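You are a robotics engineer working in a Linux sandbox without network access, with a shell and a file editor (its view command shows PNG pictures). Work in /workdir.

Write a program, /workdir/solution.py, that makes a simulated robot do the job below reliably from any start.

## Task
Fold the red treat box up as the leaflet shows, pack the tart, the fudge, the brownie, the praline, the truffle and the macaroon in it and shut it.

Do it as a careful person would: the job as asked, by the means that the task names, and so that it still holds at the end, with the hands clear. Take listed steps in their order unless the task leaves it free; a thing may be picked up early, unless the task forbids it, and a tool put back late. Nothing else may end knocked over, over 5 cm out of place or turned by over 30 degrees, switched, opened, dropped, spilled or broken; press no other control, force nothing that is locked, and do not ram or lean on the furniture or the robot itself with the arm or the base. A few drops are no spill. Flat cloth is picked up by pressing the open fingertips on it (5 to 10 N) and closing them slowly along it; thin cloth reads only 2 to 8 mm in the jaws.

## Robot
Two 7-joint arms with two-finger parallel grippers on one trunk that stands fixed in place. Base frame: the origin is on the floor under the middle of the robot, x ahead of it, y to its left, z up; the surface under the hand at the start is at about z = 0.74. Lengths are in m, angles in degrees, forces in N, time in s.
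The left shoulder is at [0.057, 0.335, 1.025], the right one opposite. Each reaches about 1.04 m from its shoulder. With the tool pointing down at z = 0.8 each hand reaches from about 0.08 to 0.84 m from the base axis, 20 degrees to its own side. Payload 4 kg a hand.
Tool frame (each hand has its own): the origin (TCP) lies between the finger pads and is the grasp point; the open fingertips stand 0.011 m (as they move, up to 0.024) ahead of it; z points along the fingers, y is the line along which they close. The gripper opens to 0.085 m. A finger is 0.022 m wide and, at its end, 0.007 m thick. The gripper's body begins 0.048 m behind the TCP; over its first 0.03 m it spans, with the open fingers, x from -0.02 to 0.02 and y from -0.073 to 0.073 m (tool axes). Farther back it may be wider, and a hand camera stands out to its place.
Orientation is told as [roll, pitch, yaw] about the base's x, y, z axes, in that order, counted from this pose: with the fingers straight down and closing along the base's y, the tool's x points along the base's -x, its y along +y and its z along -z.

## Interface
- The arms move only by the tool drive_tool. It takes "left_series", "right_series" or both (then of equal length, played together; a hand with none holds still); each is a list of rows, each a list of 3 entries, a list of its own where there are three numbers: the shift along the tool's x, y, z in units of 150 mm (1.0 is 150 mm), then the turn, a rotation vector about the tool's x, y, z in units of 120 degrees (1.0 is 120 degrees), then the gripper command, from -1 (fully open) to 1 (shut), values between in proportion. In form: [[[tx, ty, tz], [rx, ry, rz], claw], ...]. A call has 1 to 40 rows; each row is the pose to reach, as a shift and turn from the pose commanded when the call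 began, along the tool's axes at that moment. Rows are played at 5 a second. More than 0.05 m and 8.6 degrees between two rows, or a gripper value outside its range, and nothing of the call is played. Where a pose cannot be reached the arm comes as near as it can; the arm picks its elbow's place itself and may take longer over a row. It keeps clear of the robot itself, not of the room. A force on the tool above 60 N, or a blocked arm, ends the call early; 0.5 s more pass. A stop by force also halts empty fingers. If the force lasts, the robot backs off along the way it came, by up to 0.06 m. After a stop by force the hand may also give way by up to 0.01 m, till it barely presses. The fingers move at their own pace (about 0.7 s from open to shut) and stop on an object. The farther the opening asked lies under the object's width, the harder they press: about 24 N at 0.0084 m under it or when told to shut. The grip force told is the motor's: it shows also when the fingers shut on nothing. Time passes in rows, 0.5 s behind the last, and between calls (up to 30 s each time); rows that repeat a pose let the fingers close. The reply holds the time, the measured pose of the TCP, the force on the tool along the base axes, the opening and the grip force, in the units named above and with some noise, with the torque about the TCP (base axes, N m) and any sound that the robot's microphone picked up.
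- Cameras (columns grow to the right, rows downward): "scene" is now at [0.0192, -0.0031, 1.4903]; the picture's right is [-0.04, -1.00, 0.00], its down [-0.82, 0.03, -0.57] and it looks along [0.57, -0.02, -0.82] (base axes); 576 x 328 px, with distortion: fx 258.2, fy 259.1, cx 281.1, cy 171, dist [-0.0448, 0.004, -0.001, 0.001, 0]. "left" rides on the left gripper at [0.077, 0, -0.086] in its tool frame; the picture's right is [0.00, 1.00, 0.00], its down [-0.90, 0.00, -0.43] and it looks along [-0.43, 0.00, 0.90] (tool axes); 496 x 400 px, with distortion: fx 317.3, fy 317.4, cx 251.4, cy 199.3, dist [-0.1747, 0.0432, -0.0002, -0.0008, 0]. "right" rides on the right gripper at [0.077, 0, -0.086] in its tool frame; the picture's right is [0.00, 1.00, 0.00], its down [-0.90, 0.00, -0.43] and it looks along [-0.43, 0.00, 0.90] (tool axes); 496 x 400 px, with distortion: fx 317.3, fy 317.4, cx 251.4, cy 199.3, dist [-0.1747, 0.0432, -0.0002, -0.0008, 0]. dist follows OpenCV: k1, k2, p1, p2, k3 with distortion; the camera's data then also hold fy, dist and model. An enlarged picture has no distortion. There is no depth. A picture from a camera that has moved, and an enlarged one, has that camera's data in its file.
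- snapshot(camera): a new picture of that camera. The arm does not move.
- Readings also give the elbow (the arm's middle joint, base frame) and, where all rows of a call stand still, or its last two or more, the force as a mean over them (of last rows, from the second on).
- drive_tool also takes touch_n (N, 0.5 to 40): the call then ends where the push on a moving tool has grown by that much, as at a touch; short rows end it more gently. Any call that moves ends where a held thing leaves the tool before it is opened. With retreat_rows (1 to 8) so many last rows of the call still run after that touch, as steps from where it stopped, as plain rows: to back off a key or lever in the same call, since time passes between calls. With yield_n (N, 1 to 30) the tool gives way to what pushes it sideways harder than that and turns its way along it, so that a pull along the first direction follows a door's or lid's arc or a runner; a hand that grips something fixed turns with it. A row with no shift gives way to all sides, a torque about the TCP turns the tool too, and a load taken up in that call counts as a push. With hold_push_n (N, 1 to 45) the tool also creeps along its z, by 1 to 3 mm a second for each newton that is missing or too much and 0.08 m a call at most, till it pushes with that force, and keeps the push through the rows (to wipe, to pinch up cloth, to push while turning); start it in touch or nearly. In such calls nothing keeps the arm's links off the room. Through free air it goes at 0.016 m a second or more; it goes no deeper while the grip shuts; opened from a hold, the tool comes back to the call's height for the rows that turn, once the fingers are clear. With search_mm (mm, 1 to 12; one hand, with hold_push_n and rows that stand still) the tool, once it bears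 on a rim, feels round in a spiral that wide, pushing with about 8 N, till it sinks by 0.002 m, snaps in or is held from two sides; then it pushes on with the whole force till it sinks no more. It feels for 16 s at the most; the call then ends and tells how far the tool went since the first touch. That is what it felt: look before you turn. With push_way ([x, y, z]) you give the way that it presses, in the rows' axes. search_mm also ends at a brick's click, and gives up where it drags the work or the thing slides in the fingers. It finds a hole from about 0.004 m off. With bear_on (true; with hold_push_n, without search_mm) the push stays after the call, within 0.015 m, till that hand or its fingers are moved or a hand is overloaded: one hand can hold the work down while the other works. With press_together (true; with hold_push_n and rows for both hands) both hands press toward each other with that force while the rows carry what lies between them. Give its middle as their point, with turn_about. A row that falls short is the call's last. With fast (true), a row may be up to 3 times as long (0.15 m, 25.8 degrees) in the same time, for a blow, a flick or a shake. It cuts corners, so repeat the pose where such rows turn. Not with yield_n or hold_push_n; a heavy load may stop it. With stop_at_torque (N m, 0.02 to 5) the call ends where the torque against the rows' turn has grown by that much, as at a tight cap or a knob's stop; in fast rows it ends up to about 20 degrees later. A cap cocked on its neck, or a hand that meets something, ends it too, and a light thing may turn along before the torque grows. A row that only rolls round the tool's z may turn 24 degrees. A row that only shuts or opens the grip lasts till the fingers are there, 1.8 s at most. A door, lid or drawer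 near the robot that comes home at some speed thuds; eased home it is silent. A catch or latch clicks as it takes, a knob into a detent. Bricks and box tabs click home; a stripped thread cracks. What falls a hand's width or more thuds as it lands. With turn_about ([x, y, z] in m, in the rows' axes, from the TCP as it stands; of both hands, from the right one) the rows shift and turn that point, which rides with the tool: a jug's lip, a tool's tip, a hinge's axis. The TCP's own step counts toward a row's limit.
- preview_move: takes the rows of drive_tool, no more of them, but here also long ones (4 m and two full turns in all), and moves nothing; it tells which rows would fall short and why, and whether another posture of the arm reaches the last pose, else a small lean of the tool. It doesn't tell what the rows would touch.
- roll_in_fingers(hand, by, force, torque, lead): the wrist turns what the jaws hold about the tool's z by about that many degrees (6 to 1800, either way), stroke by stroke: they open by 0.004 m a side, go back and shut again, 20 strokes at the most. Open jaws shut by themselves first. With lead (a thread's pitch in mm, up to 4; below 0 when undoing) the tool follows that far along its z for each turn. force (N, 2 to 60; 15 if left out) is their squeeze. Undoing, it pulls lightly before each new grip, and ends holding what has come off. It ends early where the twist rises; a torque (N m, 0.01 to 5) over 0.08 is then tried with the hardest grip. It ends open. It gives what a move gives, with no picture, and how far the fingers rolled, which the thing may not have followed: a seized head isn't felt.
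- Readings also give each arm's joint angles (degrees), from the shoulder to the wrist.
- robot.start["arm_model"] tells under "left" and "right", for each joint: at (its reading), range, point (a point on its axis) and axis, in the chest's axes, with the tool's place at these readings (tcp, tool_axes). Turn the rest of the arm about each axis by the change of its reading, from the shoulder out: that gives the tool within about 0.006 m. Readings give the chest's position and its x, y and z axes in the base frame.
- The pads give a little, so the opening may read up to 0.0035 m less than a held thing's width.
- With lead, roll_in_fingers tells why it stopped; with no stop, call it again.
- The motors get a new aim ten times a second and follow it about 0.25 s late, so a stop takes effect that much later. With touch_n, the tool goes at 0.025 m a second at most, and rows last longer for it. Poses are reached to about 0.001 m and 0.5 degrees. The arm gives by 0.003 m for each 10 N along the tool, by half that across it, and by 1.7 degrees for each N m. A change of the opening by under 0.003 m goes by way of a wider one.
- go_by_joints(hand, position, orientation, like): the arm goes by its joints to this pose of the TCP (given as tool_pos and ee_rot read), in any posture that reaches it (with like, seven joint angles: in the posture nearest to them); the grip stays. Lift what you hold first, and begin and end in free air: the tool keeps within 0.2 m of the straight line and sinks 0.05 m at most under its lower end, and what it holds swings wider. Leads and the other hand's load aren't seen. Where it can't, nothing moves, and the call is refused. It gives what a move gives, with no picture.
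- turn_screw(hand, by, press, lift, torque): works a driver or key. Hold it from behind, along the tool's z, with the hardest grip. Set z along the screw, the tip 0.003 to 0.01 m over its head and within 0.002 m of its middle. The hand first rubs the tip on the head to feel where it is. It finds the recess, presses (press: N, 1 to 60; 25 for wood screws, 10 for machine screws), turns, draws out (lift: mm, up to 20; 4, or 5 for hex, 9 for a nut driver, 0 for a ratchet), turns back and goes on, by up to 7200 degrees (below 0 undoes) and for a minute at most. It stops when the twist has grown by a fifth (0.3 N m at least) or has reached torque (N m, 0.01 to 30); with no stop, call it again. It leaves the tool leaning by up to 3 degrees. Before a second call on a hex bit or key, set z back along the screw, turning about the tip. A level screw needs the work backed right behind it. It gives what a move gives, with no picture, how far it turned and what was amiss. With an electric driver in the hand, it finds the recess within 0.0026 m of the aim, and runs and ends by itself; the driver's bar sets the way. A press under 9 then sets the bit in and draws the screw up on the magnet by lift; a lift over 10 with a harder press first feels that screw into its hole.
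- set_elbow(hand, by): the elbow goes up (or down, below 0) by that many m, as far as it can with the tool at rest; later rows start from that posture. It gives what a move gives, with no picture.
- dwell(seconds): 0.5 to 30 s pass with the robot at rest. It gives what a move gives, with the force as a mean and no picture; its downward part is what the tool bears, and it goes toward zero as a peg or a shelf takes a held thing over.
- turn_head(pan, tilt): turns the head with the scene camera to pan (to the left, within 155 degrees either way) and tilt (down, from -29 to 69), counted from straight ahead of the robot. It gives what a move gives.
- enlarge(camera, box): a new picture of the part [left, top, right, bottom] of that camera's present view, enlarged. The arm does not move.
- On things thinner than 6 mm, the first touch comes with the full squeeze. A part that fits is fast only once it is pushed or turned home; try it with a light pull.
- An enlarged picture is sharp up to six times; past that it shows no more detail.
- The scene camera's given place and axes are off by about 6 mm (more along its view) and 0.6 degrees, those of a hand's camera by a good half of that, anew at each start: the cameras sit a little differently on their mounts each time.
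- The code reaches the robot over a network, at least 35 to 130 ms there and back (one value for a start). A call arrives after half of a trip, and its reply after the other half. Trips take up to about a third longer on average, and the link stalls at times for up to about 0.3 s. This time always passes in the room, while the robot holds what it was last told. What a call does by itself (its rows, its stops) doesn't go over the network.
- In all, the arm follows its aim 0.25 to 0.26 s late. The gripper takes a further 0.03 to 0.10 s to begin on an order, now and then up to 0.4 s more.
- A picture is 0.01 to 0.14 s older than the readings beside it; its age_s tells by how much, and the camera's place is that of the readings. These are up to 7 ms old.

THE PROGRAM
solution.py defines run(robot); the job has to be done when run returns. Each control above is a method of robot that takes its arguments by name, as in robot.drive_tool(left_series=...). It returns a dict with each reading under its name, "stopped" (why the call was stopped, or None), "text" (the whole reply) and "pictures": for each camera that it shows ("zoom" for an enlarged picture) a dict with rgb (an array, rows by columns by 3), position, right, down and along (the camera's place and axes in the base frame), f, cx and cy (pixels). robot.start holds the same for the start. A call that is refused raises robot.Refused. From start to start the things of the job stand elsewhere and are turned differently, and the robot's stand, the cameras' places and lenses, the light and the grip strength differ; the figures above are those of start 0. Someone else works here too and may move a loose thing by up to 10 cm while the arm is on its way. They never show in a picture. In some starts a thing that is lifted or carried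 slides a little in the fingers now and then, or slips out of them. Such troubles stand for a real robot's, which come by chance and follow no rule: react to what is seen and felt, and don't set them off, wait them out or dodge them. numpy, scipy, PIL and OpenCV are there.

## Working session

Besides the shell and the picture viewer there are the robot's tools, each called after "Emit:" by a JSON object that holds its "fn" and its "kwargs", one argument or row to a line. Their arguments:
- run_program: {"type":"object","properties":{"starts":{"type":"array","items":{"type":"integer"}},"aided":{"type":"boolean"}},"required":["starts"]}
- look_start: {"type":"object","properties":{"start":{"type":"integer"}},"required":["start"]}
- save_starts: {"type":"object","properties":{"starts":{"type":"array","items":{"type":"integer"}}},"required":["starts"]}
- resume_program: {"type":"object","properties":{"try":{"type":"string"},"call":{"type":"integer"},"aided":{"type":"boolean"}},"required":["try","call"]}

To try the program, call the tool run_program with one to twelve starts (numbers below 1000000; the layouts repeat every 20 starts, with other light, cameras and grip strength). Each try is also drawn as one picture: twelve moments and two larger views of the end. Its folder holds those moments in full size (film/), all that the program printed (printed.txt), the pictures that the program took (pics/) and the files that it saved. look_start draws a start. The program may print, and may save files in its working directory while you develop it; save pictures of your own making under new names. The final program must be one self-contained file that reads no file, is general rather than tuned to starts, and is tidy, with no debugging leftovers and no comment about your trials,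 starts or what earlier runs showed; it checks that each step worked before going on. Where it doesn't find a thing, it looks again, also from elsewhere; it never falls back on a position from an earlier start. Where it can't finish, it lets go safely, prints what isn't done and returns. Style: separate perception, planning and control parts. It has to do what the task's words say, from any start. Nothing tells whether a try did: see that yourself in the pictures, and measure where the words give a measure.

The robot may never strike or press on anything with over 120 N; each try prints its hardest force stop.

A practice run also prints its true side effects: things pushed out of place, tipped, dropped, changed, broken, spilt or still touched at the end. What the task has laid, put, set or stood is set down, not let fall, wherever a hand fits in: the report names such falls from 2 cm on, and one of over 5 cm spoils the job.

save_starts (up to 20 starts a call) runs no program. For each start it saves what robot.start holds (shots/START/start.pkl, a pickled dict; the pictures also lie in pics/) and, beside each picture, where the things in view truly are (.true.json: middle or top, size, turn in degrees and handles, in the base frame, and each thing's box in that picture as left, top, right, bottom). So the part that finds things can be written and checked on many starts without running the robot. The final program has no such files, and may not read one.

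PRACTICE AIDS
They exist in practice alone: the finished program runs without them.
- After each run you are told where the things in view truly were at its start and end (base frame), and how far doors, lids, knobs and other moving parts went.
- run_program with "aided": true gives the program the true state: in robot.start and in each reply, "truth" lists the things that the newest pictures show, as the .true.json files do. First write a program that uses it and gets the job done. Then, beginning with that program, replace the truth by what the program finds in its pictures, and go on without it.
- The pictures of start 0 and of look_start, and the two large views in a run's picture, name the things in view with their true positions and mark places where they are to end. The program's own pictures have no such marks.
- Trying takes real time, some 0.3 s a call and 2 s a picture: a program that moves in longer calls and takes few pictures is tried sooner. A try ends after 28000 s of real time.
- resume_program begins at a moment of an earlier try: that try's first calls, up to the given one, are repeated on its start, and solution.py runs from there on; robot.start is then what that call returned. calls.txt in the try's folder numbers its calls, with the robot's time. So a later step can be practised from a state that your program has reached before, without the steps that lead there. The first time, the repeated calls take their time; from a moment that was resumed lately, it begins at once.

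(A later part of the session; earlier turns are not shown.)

```bash
cd /workdir; ls; ls my src; wc -l src/*.py
```

```text
__pycache__
my
pics
runs
shots
solution.py
src
start0
my:
all.sh
blank.png
c1.py
cal.pkl
chk.py
ctl.py
e1.py
e2.py
e3.py
e4.py
e5.py
extra.py
geo.py
lib.py
m1.png
m2.png
mk.sh
o1.py
p.sh
q.sh
r.sh
r1.py
r2.py
r3.py
r4.py
r5.py
r6.py
r7.py
src_047
src_050
src_055
steps.py
t1.py
t10.py
t11.py
t12.py
t13.py
t14.py
t15.py
t16.py
t17.py
t18.py
t2.py
t3.py
t4.py
t5.py
t6.py
t7.py
t8.py
t9.py
tp.py
tp2.py
tp3.py
v.py

src:
a_geometry.py
b_model.py
c_perception.py
d_planning.py
dev.py
e_control.py
f_job.py
mk.sh
   125 src/a_geometry.py
   175 src/b_model.py
   415 src/c_perception.py
   268 src/d_planning.py
   104 src/dev.py
   147 src/e_control.py
   650 src/f_job.py
  1884 total
```

```bash
cd /workdir; cat my/q.sh my/p.sh my/all.sh src/mk.sh; cat my/extra.py; cat src/dev.py
```

```text
#!/bin/bash
# compact packing log
/workdir/my/p.sh $1 . $2 | sed -n '/^==/p;/STEP pack/,/STEP shut/p;/^DONE/p' | grep "^==\|^NOTE\|^TR\|^FAIL\|^DONE\|^STEP shut" | sed -E 's/ cpu .*//; s/^NOTE //; s/ (fudg|brow|pral|truf|maca|tart)\([-0-9,]*\)( (fudg|brow|pral|truf|maca|tart)\([-0-9,]*\))+/ .../' | awk '/=False/{f++; if(f>1) next} !/=False/{if(f>1) print "  (" f " False)"; f=0} {print}' | cut -c1-130
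#!/bin/bash
# p.sh [run number] [grep pattern] [start]
n=${1:-$(ls /workdir/runs | sort | tail -1 | cut -c1-3)}
for d in /workdir/runs/${n}_start${3:-*}; do echo "== $(basename $d)"; grep -E "${2:-^(STEP|SV|TR|FAIL|DONE|NOTE)}" $d/log.txt | cut -c1-${W:-210}; done
ALL="['find_blank','slide_blank','fold_sides','fold_ears','fold_front','fold_wings','raise_back','pack','shut_lid']"
#!/bin/bash
# usage: mk.sh "python list of steps" [step run_dir[@call]...]
cd /workdir
cat src/a_*.py src/b_*.py src/c_*.py src/d_*.py src/e_*.py src/f_*.py src/dev.py > solution.py
[ -f my/extra.py ] && cat my/extra.py >> solution.py
steps=$1; step=$2; shift; shift; S=""
for a in "$@"; do
  d=${a%@*}; st=$step; [[ $d == *:* ]] && st=${d#*:} && d=${d%:*}
  R=$(grep "'step': '$st'" runs/$d/states.txt | head -1); n=$(echo $R | grep -o "'n': [0-9]*" | cut -c6-)
  if [[ $a == *@* ]]; then n=${a#*@}; R="dict($R, n=$n, aim={})"; fi
  t=$(awk -v n=$n '$1==n{print $2}' runs/$d/calls.txt); echo "resume $d call $n t $t"; S="$S ($t, $R),"
done
printf "\n\ndef run(robot):\n    S = [%s]\n    dev_run(robot, $steps, min(S, key=lambda s: abs(s[0] - robot.start['time']))[1] if S else None)\n" "$S" >> solution.py
python3 -m py_compile solution.py


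_carry_in = Job.carry_in
_drops, _rng = {}, [None]
def _dropping(self, tr):
    H, h = self.hands, tr.hand
    if _rng[0] is None: _rng[0] = np.random.default_rng(int(H.reply['time'] * 1000))
    rng = _rng[0]; n = _drops[tr.name] = _drops.get(tr.name, 0) + 1
    if rng.random() > (0.85 if n == 1 else 0.15): return _carry_in(self, tr)
    op = H.aim[h].opening; way = tr.carrying(self.frame, tr.grasp, op)
    if rng.random() < 0.3:
        way += [way[-1].moved(-UP * rng.uniform(0, .04))] * 2; k = len(way) - 1; tilt = 0
    else:
        k = int(len(way) * rng.uniform(0.1, 1) ** 0.6); k = min(max(k, 1), len(way) - 1); tilt = rng.uniform(-20, 50)
    p = way[k - 1]; ax = turn(p.axes[:, 1], -tilt * np.sign(np.cross(p.axes[:, 1], -p.axes[:, 2]) @ p.axes[:, 0])) @ p.axes
    T = lambda q, o: Pose(q.tip + UP * 0.006 * (tilt > 0), ax, o)
    log('NOTE drop', tr.name, 'at', fmt(self.frame.local(p.tip), 1000), 'tilt %.0f' % tilt)
    try:
        self.move(h, *way[:k], T(p, op), T(p, op + .02), *[T(q, op + .02) for q in way[k:k + 2]], slack=.1)
    except Failure as e: log('NOTE drop failed', e)
    q = H.aim[h]; self.move(h, Pose(q.tip, p.axes, op), Pose(q.tip, p.axes, op), slack=.1)
Job.carry_in = _dropping
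# ---------------- dev only
import pickle, traceback, time as _time
_log = open('log.txt', 'w')
def log(*a):
    _log.write(' '.join(str(np.round(x,4).tolist() if isinstance(x,np.ndarray) else x) for x in a) + '\n'); _log.flush()
SH={'right side':'near side','left side':'far side','right front ear':'near front ear','left front ear':'far front ear','right back ear':'near back ear','left back ear':'far back ear','right lid wing':'near wing','left lid wing':'far wing','lid flap':'flap'}
def ab(n): return n if ' ' not in n else ''.join(w[0] for w in n.split()) + ('g' if 'wing' in n else '')
def T_of(r): return {SH.get(n,n):t for t in r.get('truth',[]) or [] for n in [t['name'].replace('red treat box ','').replace('red treat ','')]}
def fmt(v,k=1): return ','.join(f'{x*k:.0f}' for x in v)
class Proxy:
    def __init__(s, robot, n=0): s.r, s.n, s.start, s.Refused, s.truth = robot, n, robot.start, robot.Refused, T_of(robot.start); s.fresh = dict(s.truth)
    def __getattr__(s, name):
        def f(**k):
            r = getattr(s.r, name)(**k); s.n += 1
            if name in ('snapshot', 'enlarge'): s.fresh.update(T_of(r))
            else: s.fresh = T_of(r)
            s.truth.update(T_of(r))
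            return r
        return f
def install(J, P):
    H = J.hands; count = [0]
    def state(tag):
        f = J.frame; T = P.fresh
        hs = ' '.join(f"{h[0].upper()}({fmt(f.local(H.aim[h].tip),1000)})F({fmt(H.force(h)@f.axes)})" + (f"w{H.width(h)*1000:.1f}g{H.reply[h+'_grip_force']:.0f}" if H.width(h) > .002 else '') for h in SHOULDER)
        an = ' '.join(f"{ab(k)}={t['now']:.0f}" for k, t in sorted(T.items()) if 'now' in t and abs(t['now']) > 1)
        b = f"box({fmt(f.local(T['box']['centre'])[:2],1000)},{wrap(T['box']['yaw']-180-f.yaw):.0f})" if 'box' in T else ''
        extra = [l for l in H.reply['text'].split('\n') if l and not l.startswith(('time', 'left', 'right', 'chest', 'head'))]
        log(f"  {tag} #{P.n} t{H.reply['time']:.0f} {hs} | {an} {b}", *extra)
    def wrapm(name):
        old = getattr(H, name)
        def f(*a, **k):
            import inspect
            tag = next((x.function for x in inspect.stack(0)[1:] if x.function not in ('move', 'f', 'w', 'fork', 'ease_off', '<listcomp>', '<dictcomp>')), '?')
            try: return old(*a, **k)
            finally: state(tag)
        setattr(H, name, f)
    for n in ('move', 'call', 'swing'): wrapm(n)
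    old = J.eyes.survey; snaps = []
    for n in ('snap', 'zoom'):
        def mk(o):
            def w(*a, **k):
                v = o(*a, **k); snaps.append(v); return v
            return w
        setattr(J.eyes, n, mk(getattr(J.eyes, n)))
    def survey(box, search, hands=()):
        snaps.clear(); t = _time.process_time(); new = None
        try:
            new = old(box, search, hands); return new
        finally:
            count[0] += 1; T = P.fresh
            pk = lambda b: (b.frame.origin, b.frame.yaw, b.angles)
            pickle.dump(dict(views=[(v.camera, v.picture, v.arms, J.eyes.errors[v.camera]) for v in snaps], box=pk(box), new=new and pk(new), search=search, truth=T, wide=(J.eyes.wide.picture, J.eyes.errors['scene'])), open(f'sv{count[0]:02d}.pkl', 'wb'))
            if new:
                f = new.frame
                an = ' '.join(f"{ab(k)}={a:.0f}" + (f"/{T[k]['now']:.0f}" if k in T and abs(T[k]['now'] - a) > 2 else '' if k in T else '?') for k, a in sorted(new.angles.items()) if abs(a) > 1 or k in search or abs(T.get(k, {}).get('now', 0)) > 2)
                b = f"err({fmt(f.local(T['box']['centre'])[:2],1000)},{wrap(T['box']['yaw']-180-f.yaw):.1f})" if 'box' in T else ''
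                m = agreement(snaps, new, list(PANELS))
                log(f"SV{count[0]} #{P.n} moved({fmt(box.frame.local(f.origin)[:2],1000)},{f.yaw-box.frame.yaw:.1f}) {b} {an} ag {m.mean():.2f}/{len(m)} pics {len(snaps)} cpu {_time.process_time()-t:.1f}")
    J.eyes.survey = survey
    note = J.note_treats
    def note_treats(view, middle, reach, sought):
        before = dict(J.treats); t = _time.process_time(); ok = note(view, middle, reach, sought); T = P.fresh; count[0] += 1
        pk = lambda f: f and (f.origin, f.yaw)
        pickle.dump(dict(view=(view.camera, view.picture, view.arms, J.eyes.errors[view.camera]), box=(J.frame.origin, J.frame.yaw, J.box.angles), middle=middle, reach=reach, sought=sought, fallen=set(J.fallen), before={n: pk(p) for n, p in before.items()}, truth=dict(P.truth), top=J.table.top), open(f'tr{count[0]:02d}.pkl', 'wb'))
        def one(n, p):
            if n not in P.truth: return n[:4] + '?'
            e = J.frame.local(p.origin) - J.frame.local(P.truth[n]['centre'])
            return f"{n[:4]}{'' if p.treat.is_upright else '^' if p.treat.height == TREATS[n].height else '|'}({fmt(e[:2],1000)}" + ('' if TREATS[n].is_round else f",{wrap(p.yaw - P.truth[n]['yaw'], 90):.0f}") + ')'
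        log(f"TR{count[0]} #{P.n} {view.camera} {sought}={ok} err", ' '.join(one(n, p) for n, p in J.treats.items() if p is not before[n]), f"true({fmt(J.frame.local(P.truth[sought]['centre']),1000) if sought in P.truth else ''}) tilt {P.truth.get(sought, {}).get('tilt', 0)} cpu {_time.process_time()-t:.1f}")
        return ok
    J.note_treats = note_treats
    pick = J.pick
    def pick_(tr):
        log(f"NOTE pick {tr.name} {tr.hand} cost {tr.cost:.0f} span {tr.span*1000:.0f} pitch {tr.pitch} yaw {tr.grasp.yaw:.0f} gap {tr.gap*1000:.0f} at ({fmt(tr.grasp.origin[:2],1000)}) slot ({fmt(J.frame.local(tr.slot.origin)[:2],1000)},{tr.slot.yaw-J.frame.yaw:.0f})"); return pick(tr)
    J.pick = pick_
    J.state = state
def dev_run(robot, steps, resume=None):
    P = Proxy(robot, resume['n'] if resume else 0); J = Job(P); install(J, P); H = J.hands
    where = lambda e: ' '.join([repr(e)[:120], ' <- '.join(f'{f.name}:{f.lineno}' for f in traceback.extract_tb(e.__traceback__)[::-1] if f.name not in ('f', 'move', 'w', 'logged', 'dev_run')), 'J', fmt(H.reply['left_joint angles']), fmt(H.reply['right_joint angles'])])
    if resume:
        J.eyes.errors = {c: np.array(e) for c, e in resume['errors'].items()}
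        J.box = Box(Frame(*resume['frame']), resume['angles']); J.eyes.snap('scene')
        H.clicks = 2 * (J.box.angles['inner wall'] > 80)
        for h, (ax, op) in resume.get('aim', {}).items(): H.aim[h] = Pose(H.measured(h, op).tip, np.array(ax), op)
        for n, p in resume.get('treats', {}).items(): J.treats[n] = p and Piece(TREATS[n], *p)
        J.table = Table(J.eyes.wide, J.box)
        if 'table' in resume:
            import zlib, base64
            J.table.top, J.table.free = pickle.loads(zlib.decompress(base64.b64decode(resume['table'])))
    try:
        for s in steps + ['END']:
            r = H.reply
            log('STEP', s if isinstance(s, str) else s.__name__, '#%d' % P.n, 't%.0f' % r['time'], 'at', fmt(J.frame.origin, 1000), '%.1f' % J.frame.yaw, 'J', fmt(r['left_joint angles']), fmt(r['right_joint angles']))
            open('states.txt', 'a').write(repr(dict(step=s if isinstance(s, str) else s.__name__, n=P.n, errors={c: e.tolist() for c, e in J.eyes.errors.items()}, frame=(J.frame.origin.tolist(), J.frame.yaw), angles={k: float(a) for k, a in J.box.angles.items()}, aim={h: (H.aim[h].axes.tolist(), float(H.aim[h].opening)) for h in SHOULDER}, treats={n: p and (p.origin.tolist(), p.yaw) for n, p in J.treats.items()}, **(dict(table=__import__('base64').b64encode(__import__('zlib').compress(pickle.dumps((J.table.top, J.table.free))))) if J.table else {}))) + '\n')
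            if s == 'END': continue
            if not isinstance(s, str): s(J); continue
            def logged(job):
                try: getattr(Job, s)(job)
                except Failure as e:
                    log('FAIL try', where(e)); raise
            J.attempt(logged, next(f for _, m, f in STEPS if m.__name__ == s))
        log('DONE t%.0f' % H.reply['time'], 'at', fmt(J.frame.origin, 1000), '%.1f' % J.frame.yaw)
    except Exception as e:
        log('FAIL end', where(e))
```

```bash
cd /workdir; cat src/a_geometry.py src/b_model.py
```

```text
"""Fold a roll-end treat box, pack six treats in it and shut it.

Parts: geometry and the model of the box; perception; planning; control; the job's steps.
Box axes: origin under the middle of the floor, y towards the front wall, z up.
"""
from contextlib import suppress

import cv2
import numpy as np
from scipy.optimize import least_squares
from scipy.spatial.transform import Rotation

# ======================================================================================
# Geometry
# ======================================================================================

UP = np.array([0.0, 0.0, 1.0])
TOOL_DOWN = np.diag([-1.0, 1.0, -1.0])
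SHOULDER = {"left": np.array([0.057, 0.335, 1.025]), "right": np.array([0.057, -0.335, 1.025])}
ROUGH_TABLE_HEIGHT = 0.74
MAX_OPENING = 0.085
HALF_FINGER = 0.011
WRIST_TO_TCP = 0.3095
WRIST_RANGE = (0.255, 0.705)  # from the shoulder
GIVE = 0.0006  # m that an arm gives for each N
SPRAWL = 0.4  # share of that by which a hand that presses down strays away from its shoulder


class Failure(Exception):
    """A step did not work."""


class Blocked(Failure):
    """An arm could not follow its aim."""


def vec(*v):
    return np.array(v, float)


def norm(v):
    return float(np.linalg.norm(v))


def unit(v):
    return np.asarray(v, float) / norm(v)


def cosd(a):
    return np.cos(np.radians(a))


def sind(a):
    return np.sin(np.radians(a))


def wrap(degrees, period=360):
    return (degrees + period / 2) % period - period / 2


def turn(axis, degrees):
    return cv2.Rodrigues(unit(axis) * np.radians(degrees))[0]


def tip_reach(opening):
    """How far the fingertips stand ahead of the TCP."""
    return float(np.interp(opening, [0, 0.02, 0.04, 0.06, 0.075, 0.085],
                           [0.024, 0.0236, 0.0222, 0.0188, 0.0148, 0.011]))


class Pose:
    """A hand's pose, told by the point midway between its fingertips."""

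    def __init__(self, tip, axes, opening=0.0):
        self.tip, self.axes, self.opening = np.asarray(tip, float), axes, opening

    @property
    def tcp(self):
        return self.tip - self.axes[:, 2] * tip_reach(self.opening)

    @property
    def wrist(self):
        return self.tcp - self.axes[:, 2] * WRIST_TO_TCP

    def behind(self, distance, x=0.0, y=0.0):
        """A point of the hand, so far up from its fingertips."""
        return self.tip + self.axes @ vec(x, y, -distance)

    def moved(self, shift):
        return Pose(self.tip + shift, self.axes, self.opening)

    def at_height(self, z):
        return self.moved(UP * (z - self.tip[2]))

    def opened(self, opening):
        return Pose(self.tip, self.axes, opening)


class Frame:
    """A place and heading on the table."""

    def __init__(self, origin, yaw):
        self.origin, self.yaw, self.axes = np.asarray(origin, float), float(yaw), turn(UP, yaw)

    def point(self, p):
        return self.origin + self.way(p)

    def way(self, d):
        return np.asarray(d, float) @ self.axes.T

    def local(self, p):
        return (np.asarray(p, float) - self.origin) @ self.axes

    def tool(self, yaw, lean=(0, 0)):
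        """Tool axes: fingers down, turned by yaw, the wrist leaning so many degrees towards x and y."""
        tilt = cv2.Rodrigues(np.radians([-lean[1], lean[0], 0.0]))[0]
        return self.axes @ tilt @ turn(UP, yaw) @ TOOL_DOWN

    def pose(self, p, yaw=180, lean=(0, 0), opening=0.0):
        return Pose(self.point(p), self.tool(yaw, lean), opening)

    def towards(self, other, share):
        return Frame(self.origin + (other.origin - self.origin) * share,
                     self.yaw + wrap(other.yaw - self.yaw) * share)

# --------------------------------------------------------------------------------------
# The box: stiff panels, told by their corners on the flat blank, that turn about folds
# --------------------------------------------------------------------------------------

CARD = 0.003
HALF_WIDTH, HALF_DEPTH = 0.0915, 0.0965
WALL = 0.0553
EAR_FOLD = 0.0932
LID_FOLD, FLAP_FOLD, WING_FOLD = -0.1518, -0.335, 0.087
SIDES = {-1: "near", 1: "far"}
ENDS = {-1: "back", 1: "front"}


class Panel:
    """A convex piece of card whose first two corners span the fold that joins it to its parent."""

    def __init__(self, parent, corners):
        self.parent = parent
        self.corners = np.array([[x, y, CARD / 2] for x, y in corners])
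        self.runs = np.roll(self.corners, -1, axis=0) - self.corners
        outward = np.array([unit(np.cross(run, UP)) for run in self.runs])
        outward *= np.sign(outward[0] @ (self.corners[0] - self.corners.mean(axis=0)))
        self.out = -outward[0]
        self.length = float(np.max((self.corners - self.corners[0]) @ self.out))
        self.normals = np.vstack([outward, UP, -UP])
        self.offsets = np.append(np.sum(outward * self.corners, axis=1), [CARD, 0.0])
        self.is_cut = np.append(np.arange(len(corners)) > 0, [False, False])
        rim = [(corner + run * t + UP * face, unit(run))
               for corner, run in zip(self.corners, self.runs) if norm(run) > 0.012
               for t in np.linspace(0, 1, int(norm(run) / 0.007) + 2)[1:-1] for face in (-CARD / 2, CARD / 2)]
        self.rim, self.rim_way = map(np.array, zip(*rim))


def symmetric(half):
    """Corners of a panel that lies across the blank's long axis, from those on one side."""
    return [(-half[0][0], half[0][1])] + half + [(-x, y) for x, y in half[:0:-1]]


def cut_blank():
    top = HALF_DEPTH + WALL
    panels = {
        "floor": Panel(None, symmetric([(HALF_WIDTH, -HALF_DEPTH), (HALF_WIDTH, HALF_DEPTH)])),
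        "front wall": Panel("floor", symmetric([(HALF_WIDTH, HALF_DEPTH), (HALF_WIDTH, top)])),
        "wall top": Panel("front wall", symmetric([(0.088, top), (0.088, 0.1583)])),
        "inner wall": Panel("wall top", symmetric([(0.088, 0.1583), (0.086, 0.2097)])),
        "back wall": Panel("floor", symmetric([(HALF_WIDTH, -HALF_DEPTH), (HALF_WIDTH, LID_FOLD)])),
        "lid": Panel("back wall", symmetric([(WING_FOLD, LID_FOLD), (WING_FOLD, FLAP_FOLD)])),
        "flap": Panel("lid", symmetric([(0.082, FLAP_FOLD), (0.070, -0.3815)]))}
    side = [(HALF_WIDTH, -EAR_FOLD), (HALF_WIDTH, EAR_FOLD), (0.146, EAR_FOLD), (0.146, -EAR_FOLD)]
    ear = [(0.094, EAR_FOLD), (0.144, EAR_FOLD), (0.144, 0.134), (0.134, 0.1525), (0.094, 0.1525)]
    tab = [(0.033, 0.2097), (0.067, 0.2097), (0.067, 0.2127), (0.033, 0.2127)]
    wing = [(WING_FOLD, -0.328), (WING_FOLD, -0.156), (0.102, -0.164), (0.121, -0.182), (0.1335, -0.209), (0.1335, -0.31)]
    for sx, name in SIDES.items():
        panels[name + " side"] = Panel("floor", [(sx * x, y) for x, y in side])
        panels[name + " tab"] = Panel("inner wall", [(sx * x, y) for x, y in tab])
        panels[name + " wing"] = Panel("lid", [(sx * x, y) for x, y in wing])
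        for sy, end in ENDS.items():
            panels["%s %s ear" % (name, end)] = Panel(name + " side", [(sx * x, sy * y) for x, y in ear])
    for panel in panels.values():
        if panel.parent and panel.length > CARD * 2:
            parent = panels[panel.parent]
            parent.is_cut &= parent.normals @ panel.out < 0.99
    return panels


PANELS = cut_blank()


def with_offspring(names, apart=()):
    """The named panels and all that they carry, but for those that are set apart and their offspring."""
    family = list(names)
    for name, panel in PANELS.items():
        if panel.parent in family and name not in (*family, *apart):
            family.append(name)
    return family


class Box:
    """Where the box is and how far each panel is folded."""

    def __init__(self, frame, angles=None):
        self.frame, self.angles = frame, angles or dict.fromkeys(PANELS, 0.0)
        self.places = {"floor": (frame.axes, frame.origin)}
        for name, panel in PANELS.items():
            if panel.parent:
                axes, origin = self.places[panel.parent]
                fold, pivot = turn(vec(panel.out[1], -panel.out[0], 0), self.angles[name]), panel.corners[0]
                self.places[name] = (axes @ fold, origin + axes @ (pivot - fold @ pivot))

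    def folded(self, angles):
        return Box(self.frame, {**self.angles, **angles})

    def point(self, name, p):
        """Where points of a panel, told as on the flat blank, are now."""
        axes, origin = self.places[name]
        return origin + np.asarray(p, float) @ axes.T

    def cast(self, eye, rays):
        """For rays from one point: the panel that each meets first ("" for none), and whether on a red face."""
        depth, met, red = np.full(len(rays), np.inf), np.full(len(rays), "", object), np.zeros(len(rays), bool)
        for name, panel in PANELS.items():
            axes, origin = self.places[name]
            normals = panel.normals @ axes.T
            slope = rays @ normals.T + 1e-12
            at = (panel.offsets - normals @ (eye - origin)) / slope
            enters = np.where(slope < 0, at, -np.inf)
            entry = enters.max(axis=1)
            hit = (entry > 0) & (entry < depth) & (entry < np.where(slope > 0, at, np.inf).min(axis=1))
            depth[hit], met[hit], red[hit] = entry[hit], name, ~panel.is_cut[enters[hit].argmax(axis=1)]
        return met, red

    def encloses(self, point):
        return np.abs(self.frame.local(point)[:2]).max() < HALF_WIDTH


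# --------------------------------------------------------------------------------------
# The treats
# --------------------------------------------------------------------------------------


class Treat:
    """A kind of treat, lying one way up.

    size: length, width, height; slot: its place in the box; profile, of a round one: shares of its height, each with
    the share of its width there; grip: the opening that holds it gently; tint: its colour beside the table's.
    """

    def __init__(self, size, slot, profile=None, grip=None, tint=None):
        self.size, self.slot, self.profile, self.grip, self.tint = vec(*size), vec(*slot[:2], CARD), profile, grip, tint
        self.width, self.height = size[1:]
        self.is_round, self.is_upright = profile is not None, tint is not None
        around = np.arange(0, 360, 22.5) if self.is_round else np.arange(45, 360, 90)
        ring = np.stack([cosd(around), sind(around), 0 * around], axis=1)
        self.outline = (ring if self.is_round else np.sign(ring)) * self.size / 2
        self.shape = np.vstack([self.outline * wide + UP * self.height * high for high, wide in profile or ((0, 1), (1, 1))])

    def tumbled(self):
        """The treat as a fall may leave it, upside down or on edge; neither its colour nor its grip is known then."""
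        flipped = self.profile and [(1 - high, wide) for high, wide in self.profile]
        return [Treat(self.size, self.slot, flipped), Treat(self.size[[0, 2, 1]], self.slot)]

    def grips(self, span):
        """The openings to try, one after another, on the treat where it is so wide."""
        if self.is_upright:
            return self.grip - np.arange(3) * 0.0015
        return np.arange(span + 0.008, self.size.min() - 0.007, -0.002)


class Piece(Frame):
    """A treat where it lies: the origin is under its middle, x runs along its length."""

    def __init__(self, treat, origin, yaw):
        super().__init__(origin, yaw)
        self.treat, self.corners = treat, self.point(treat.shape)

    def carried(self, before, after):
        """The piece once what it lies on has gone from one frame to another."""
        return Piece(self.treat, after.point(before.local(self.origin)), self.yaw + after.yaw - before.yaw)

    def distance(self, points):
        x, y, z = np.moveaxis(np.abs(self.local(points)), -1, 0)
        half = self.treat.size / 2
        level = np.hypot(x, y) - half[0] if self.treat.is_round else np.maximum(x - half[0], y - half[1])
        return np.maximum(level, z - self.treat.height)


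TREATS = {
    "tart": Treat((0.048, 0.047, 0.018), (-0.053, 0.024), ((0, 0.75), (0.9, 1)), 0.0425, (-0.55, 0.5, 0.25)),
    "fudge": Treat((0.048, 0.034, 0.018), (-0.053, -0.035), None, 0.0305, (0.33, 0.17, 0.1)),
    "brownie": Treat((0.042, 0.042, 0.018), (0.0, 0.027), None, 0.038, (-0.7, 0.32, -0.01)),
    "praline": Treat((0.048, 0.047, 0.017), (0.053, 0.024), ((0, 0.85), (0.5, 1), (0.85, 0.85)), 0.0435, (-0.05, 0.385, 0.255)),
    "truffle": Treat((0.033, 0.032, 0.026), (0.053, -0.035), ((0, 0.7), (0.55, 1), (0.8, 0.75), (1, 0.2)), 0.029, (-0.75, 0.38, 0.03)),
    "macaroon": Treat((0.041, 0.040, 0.025), (0.0, -0.034), ((0, 0.8), (0.25, 1), (0.7, 1), (1, 0.55)), 0.037, (0.2, 0.26, 0.15))}
```

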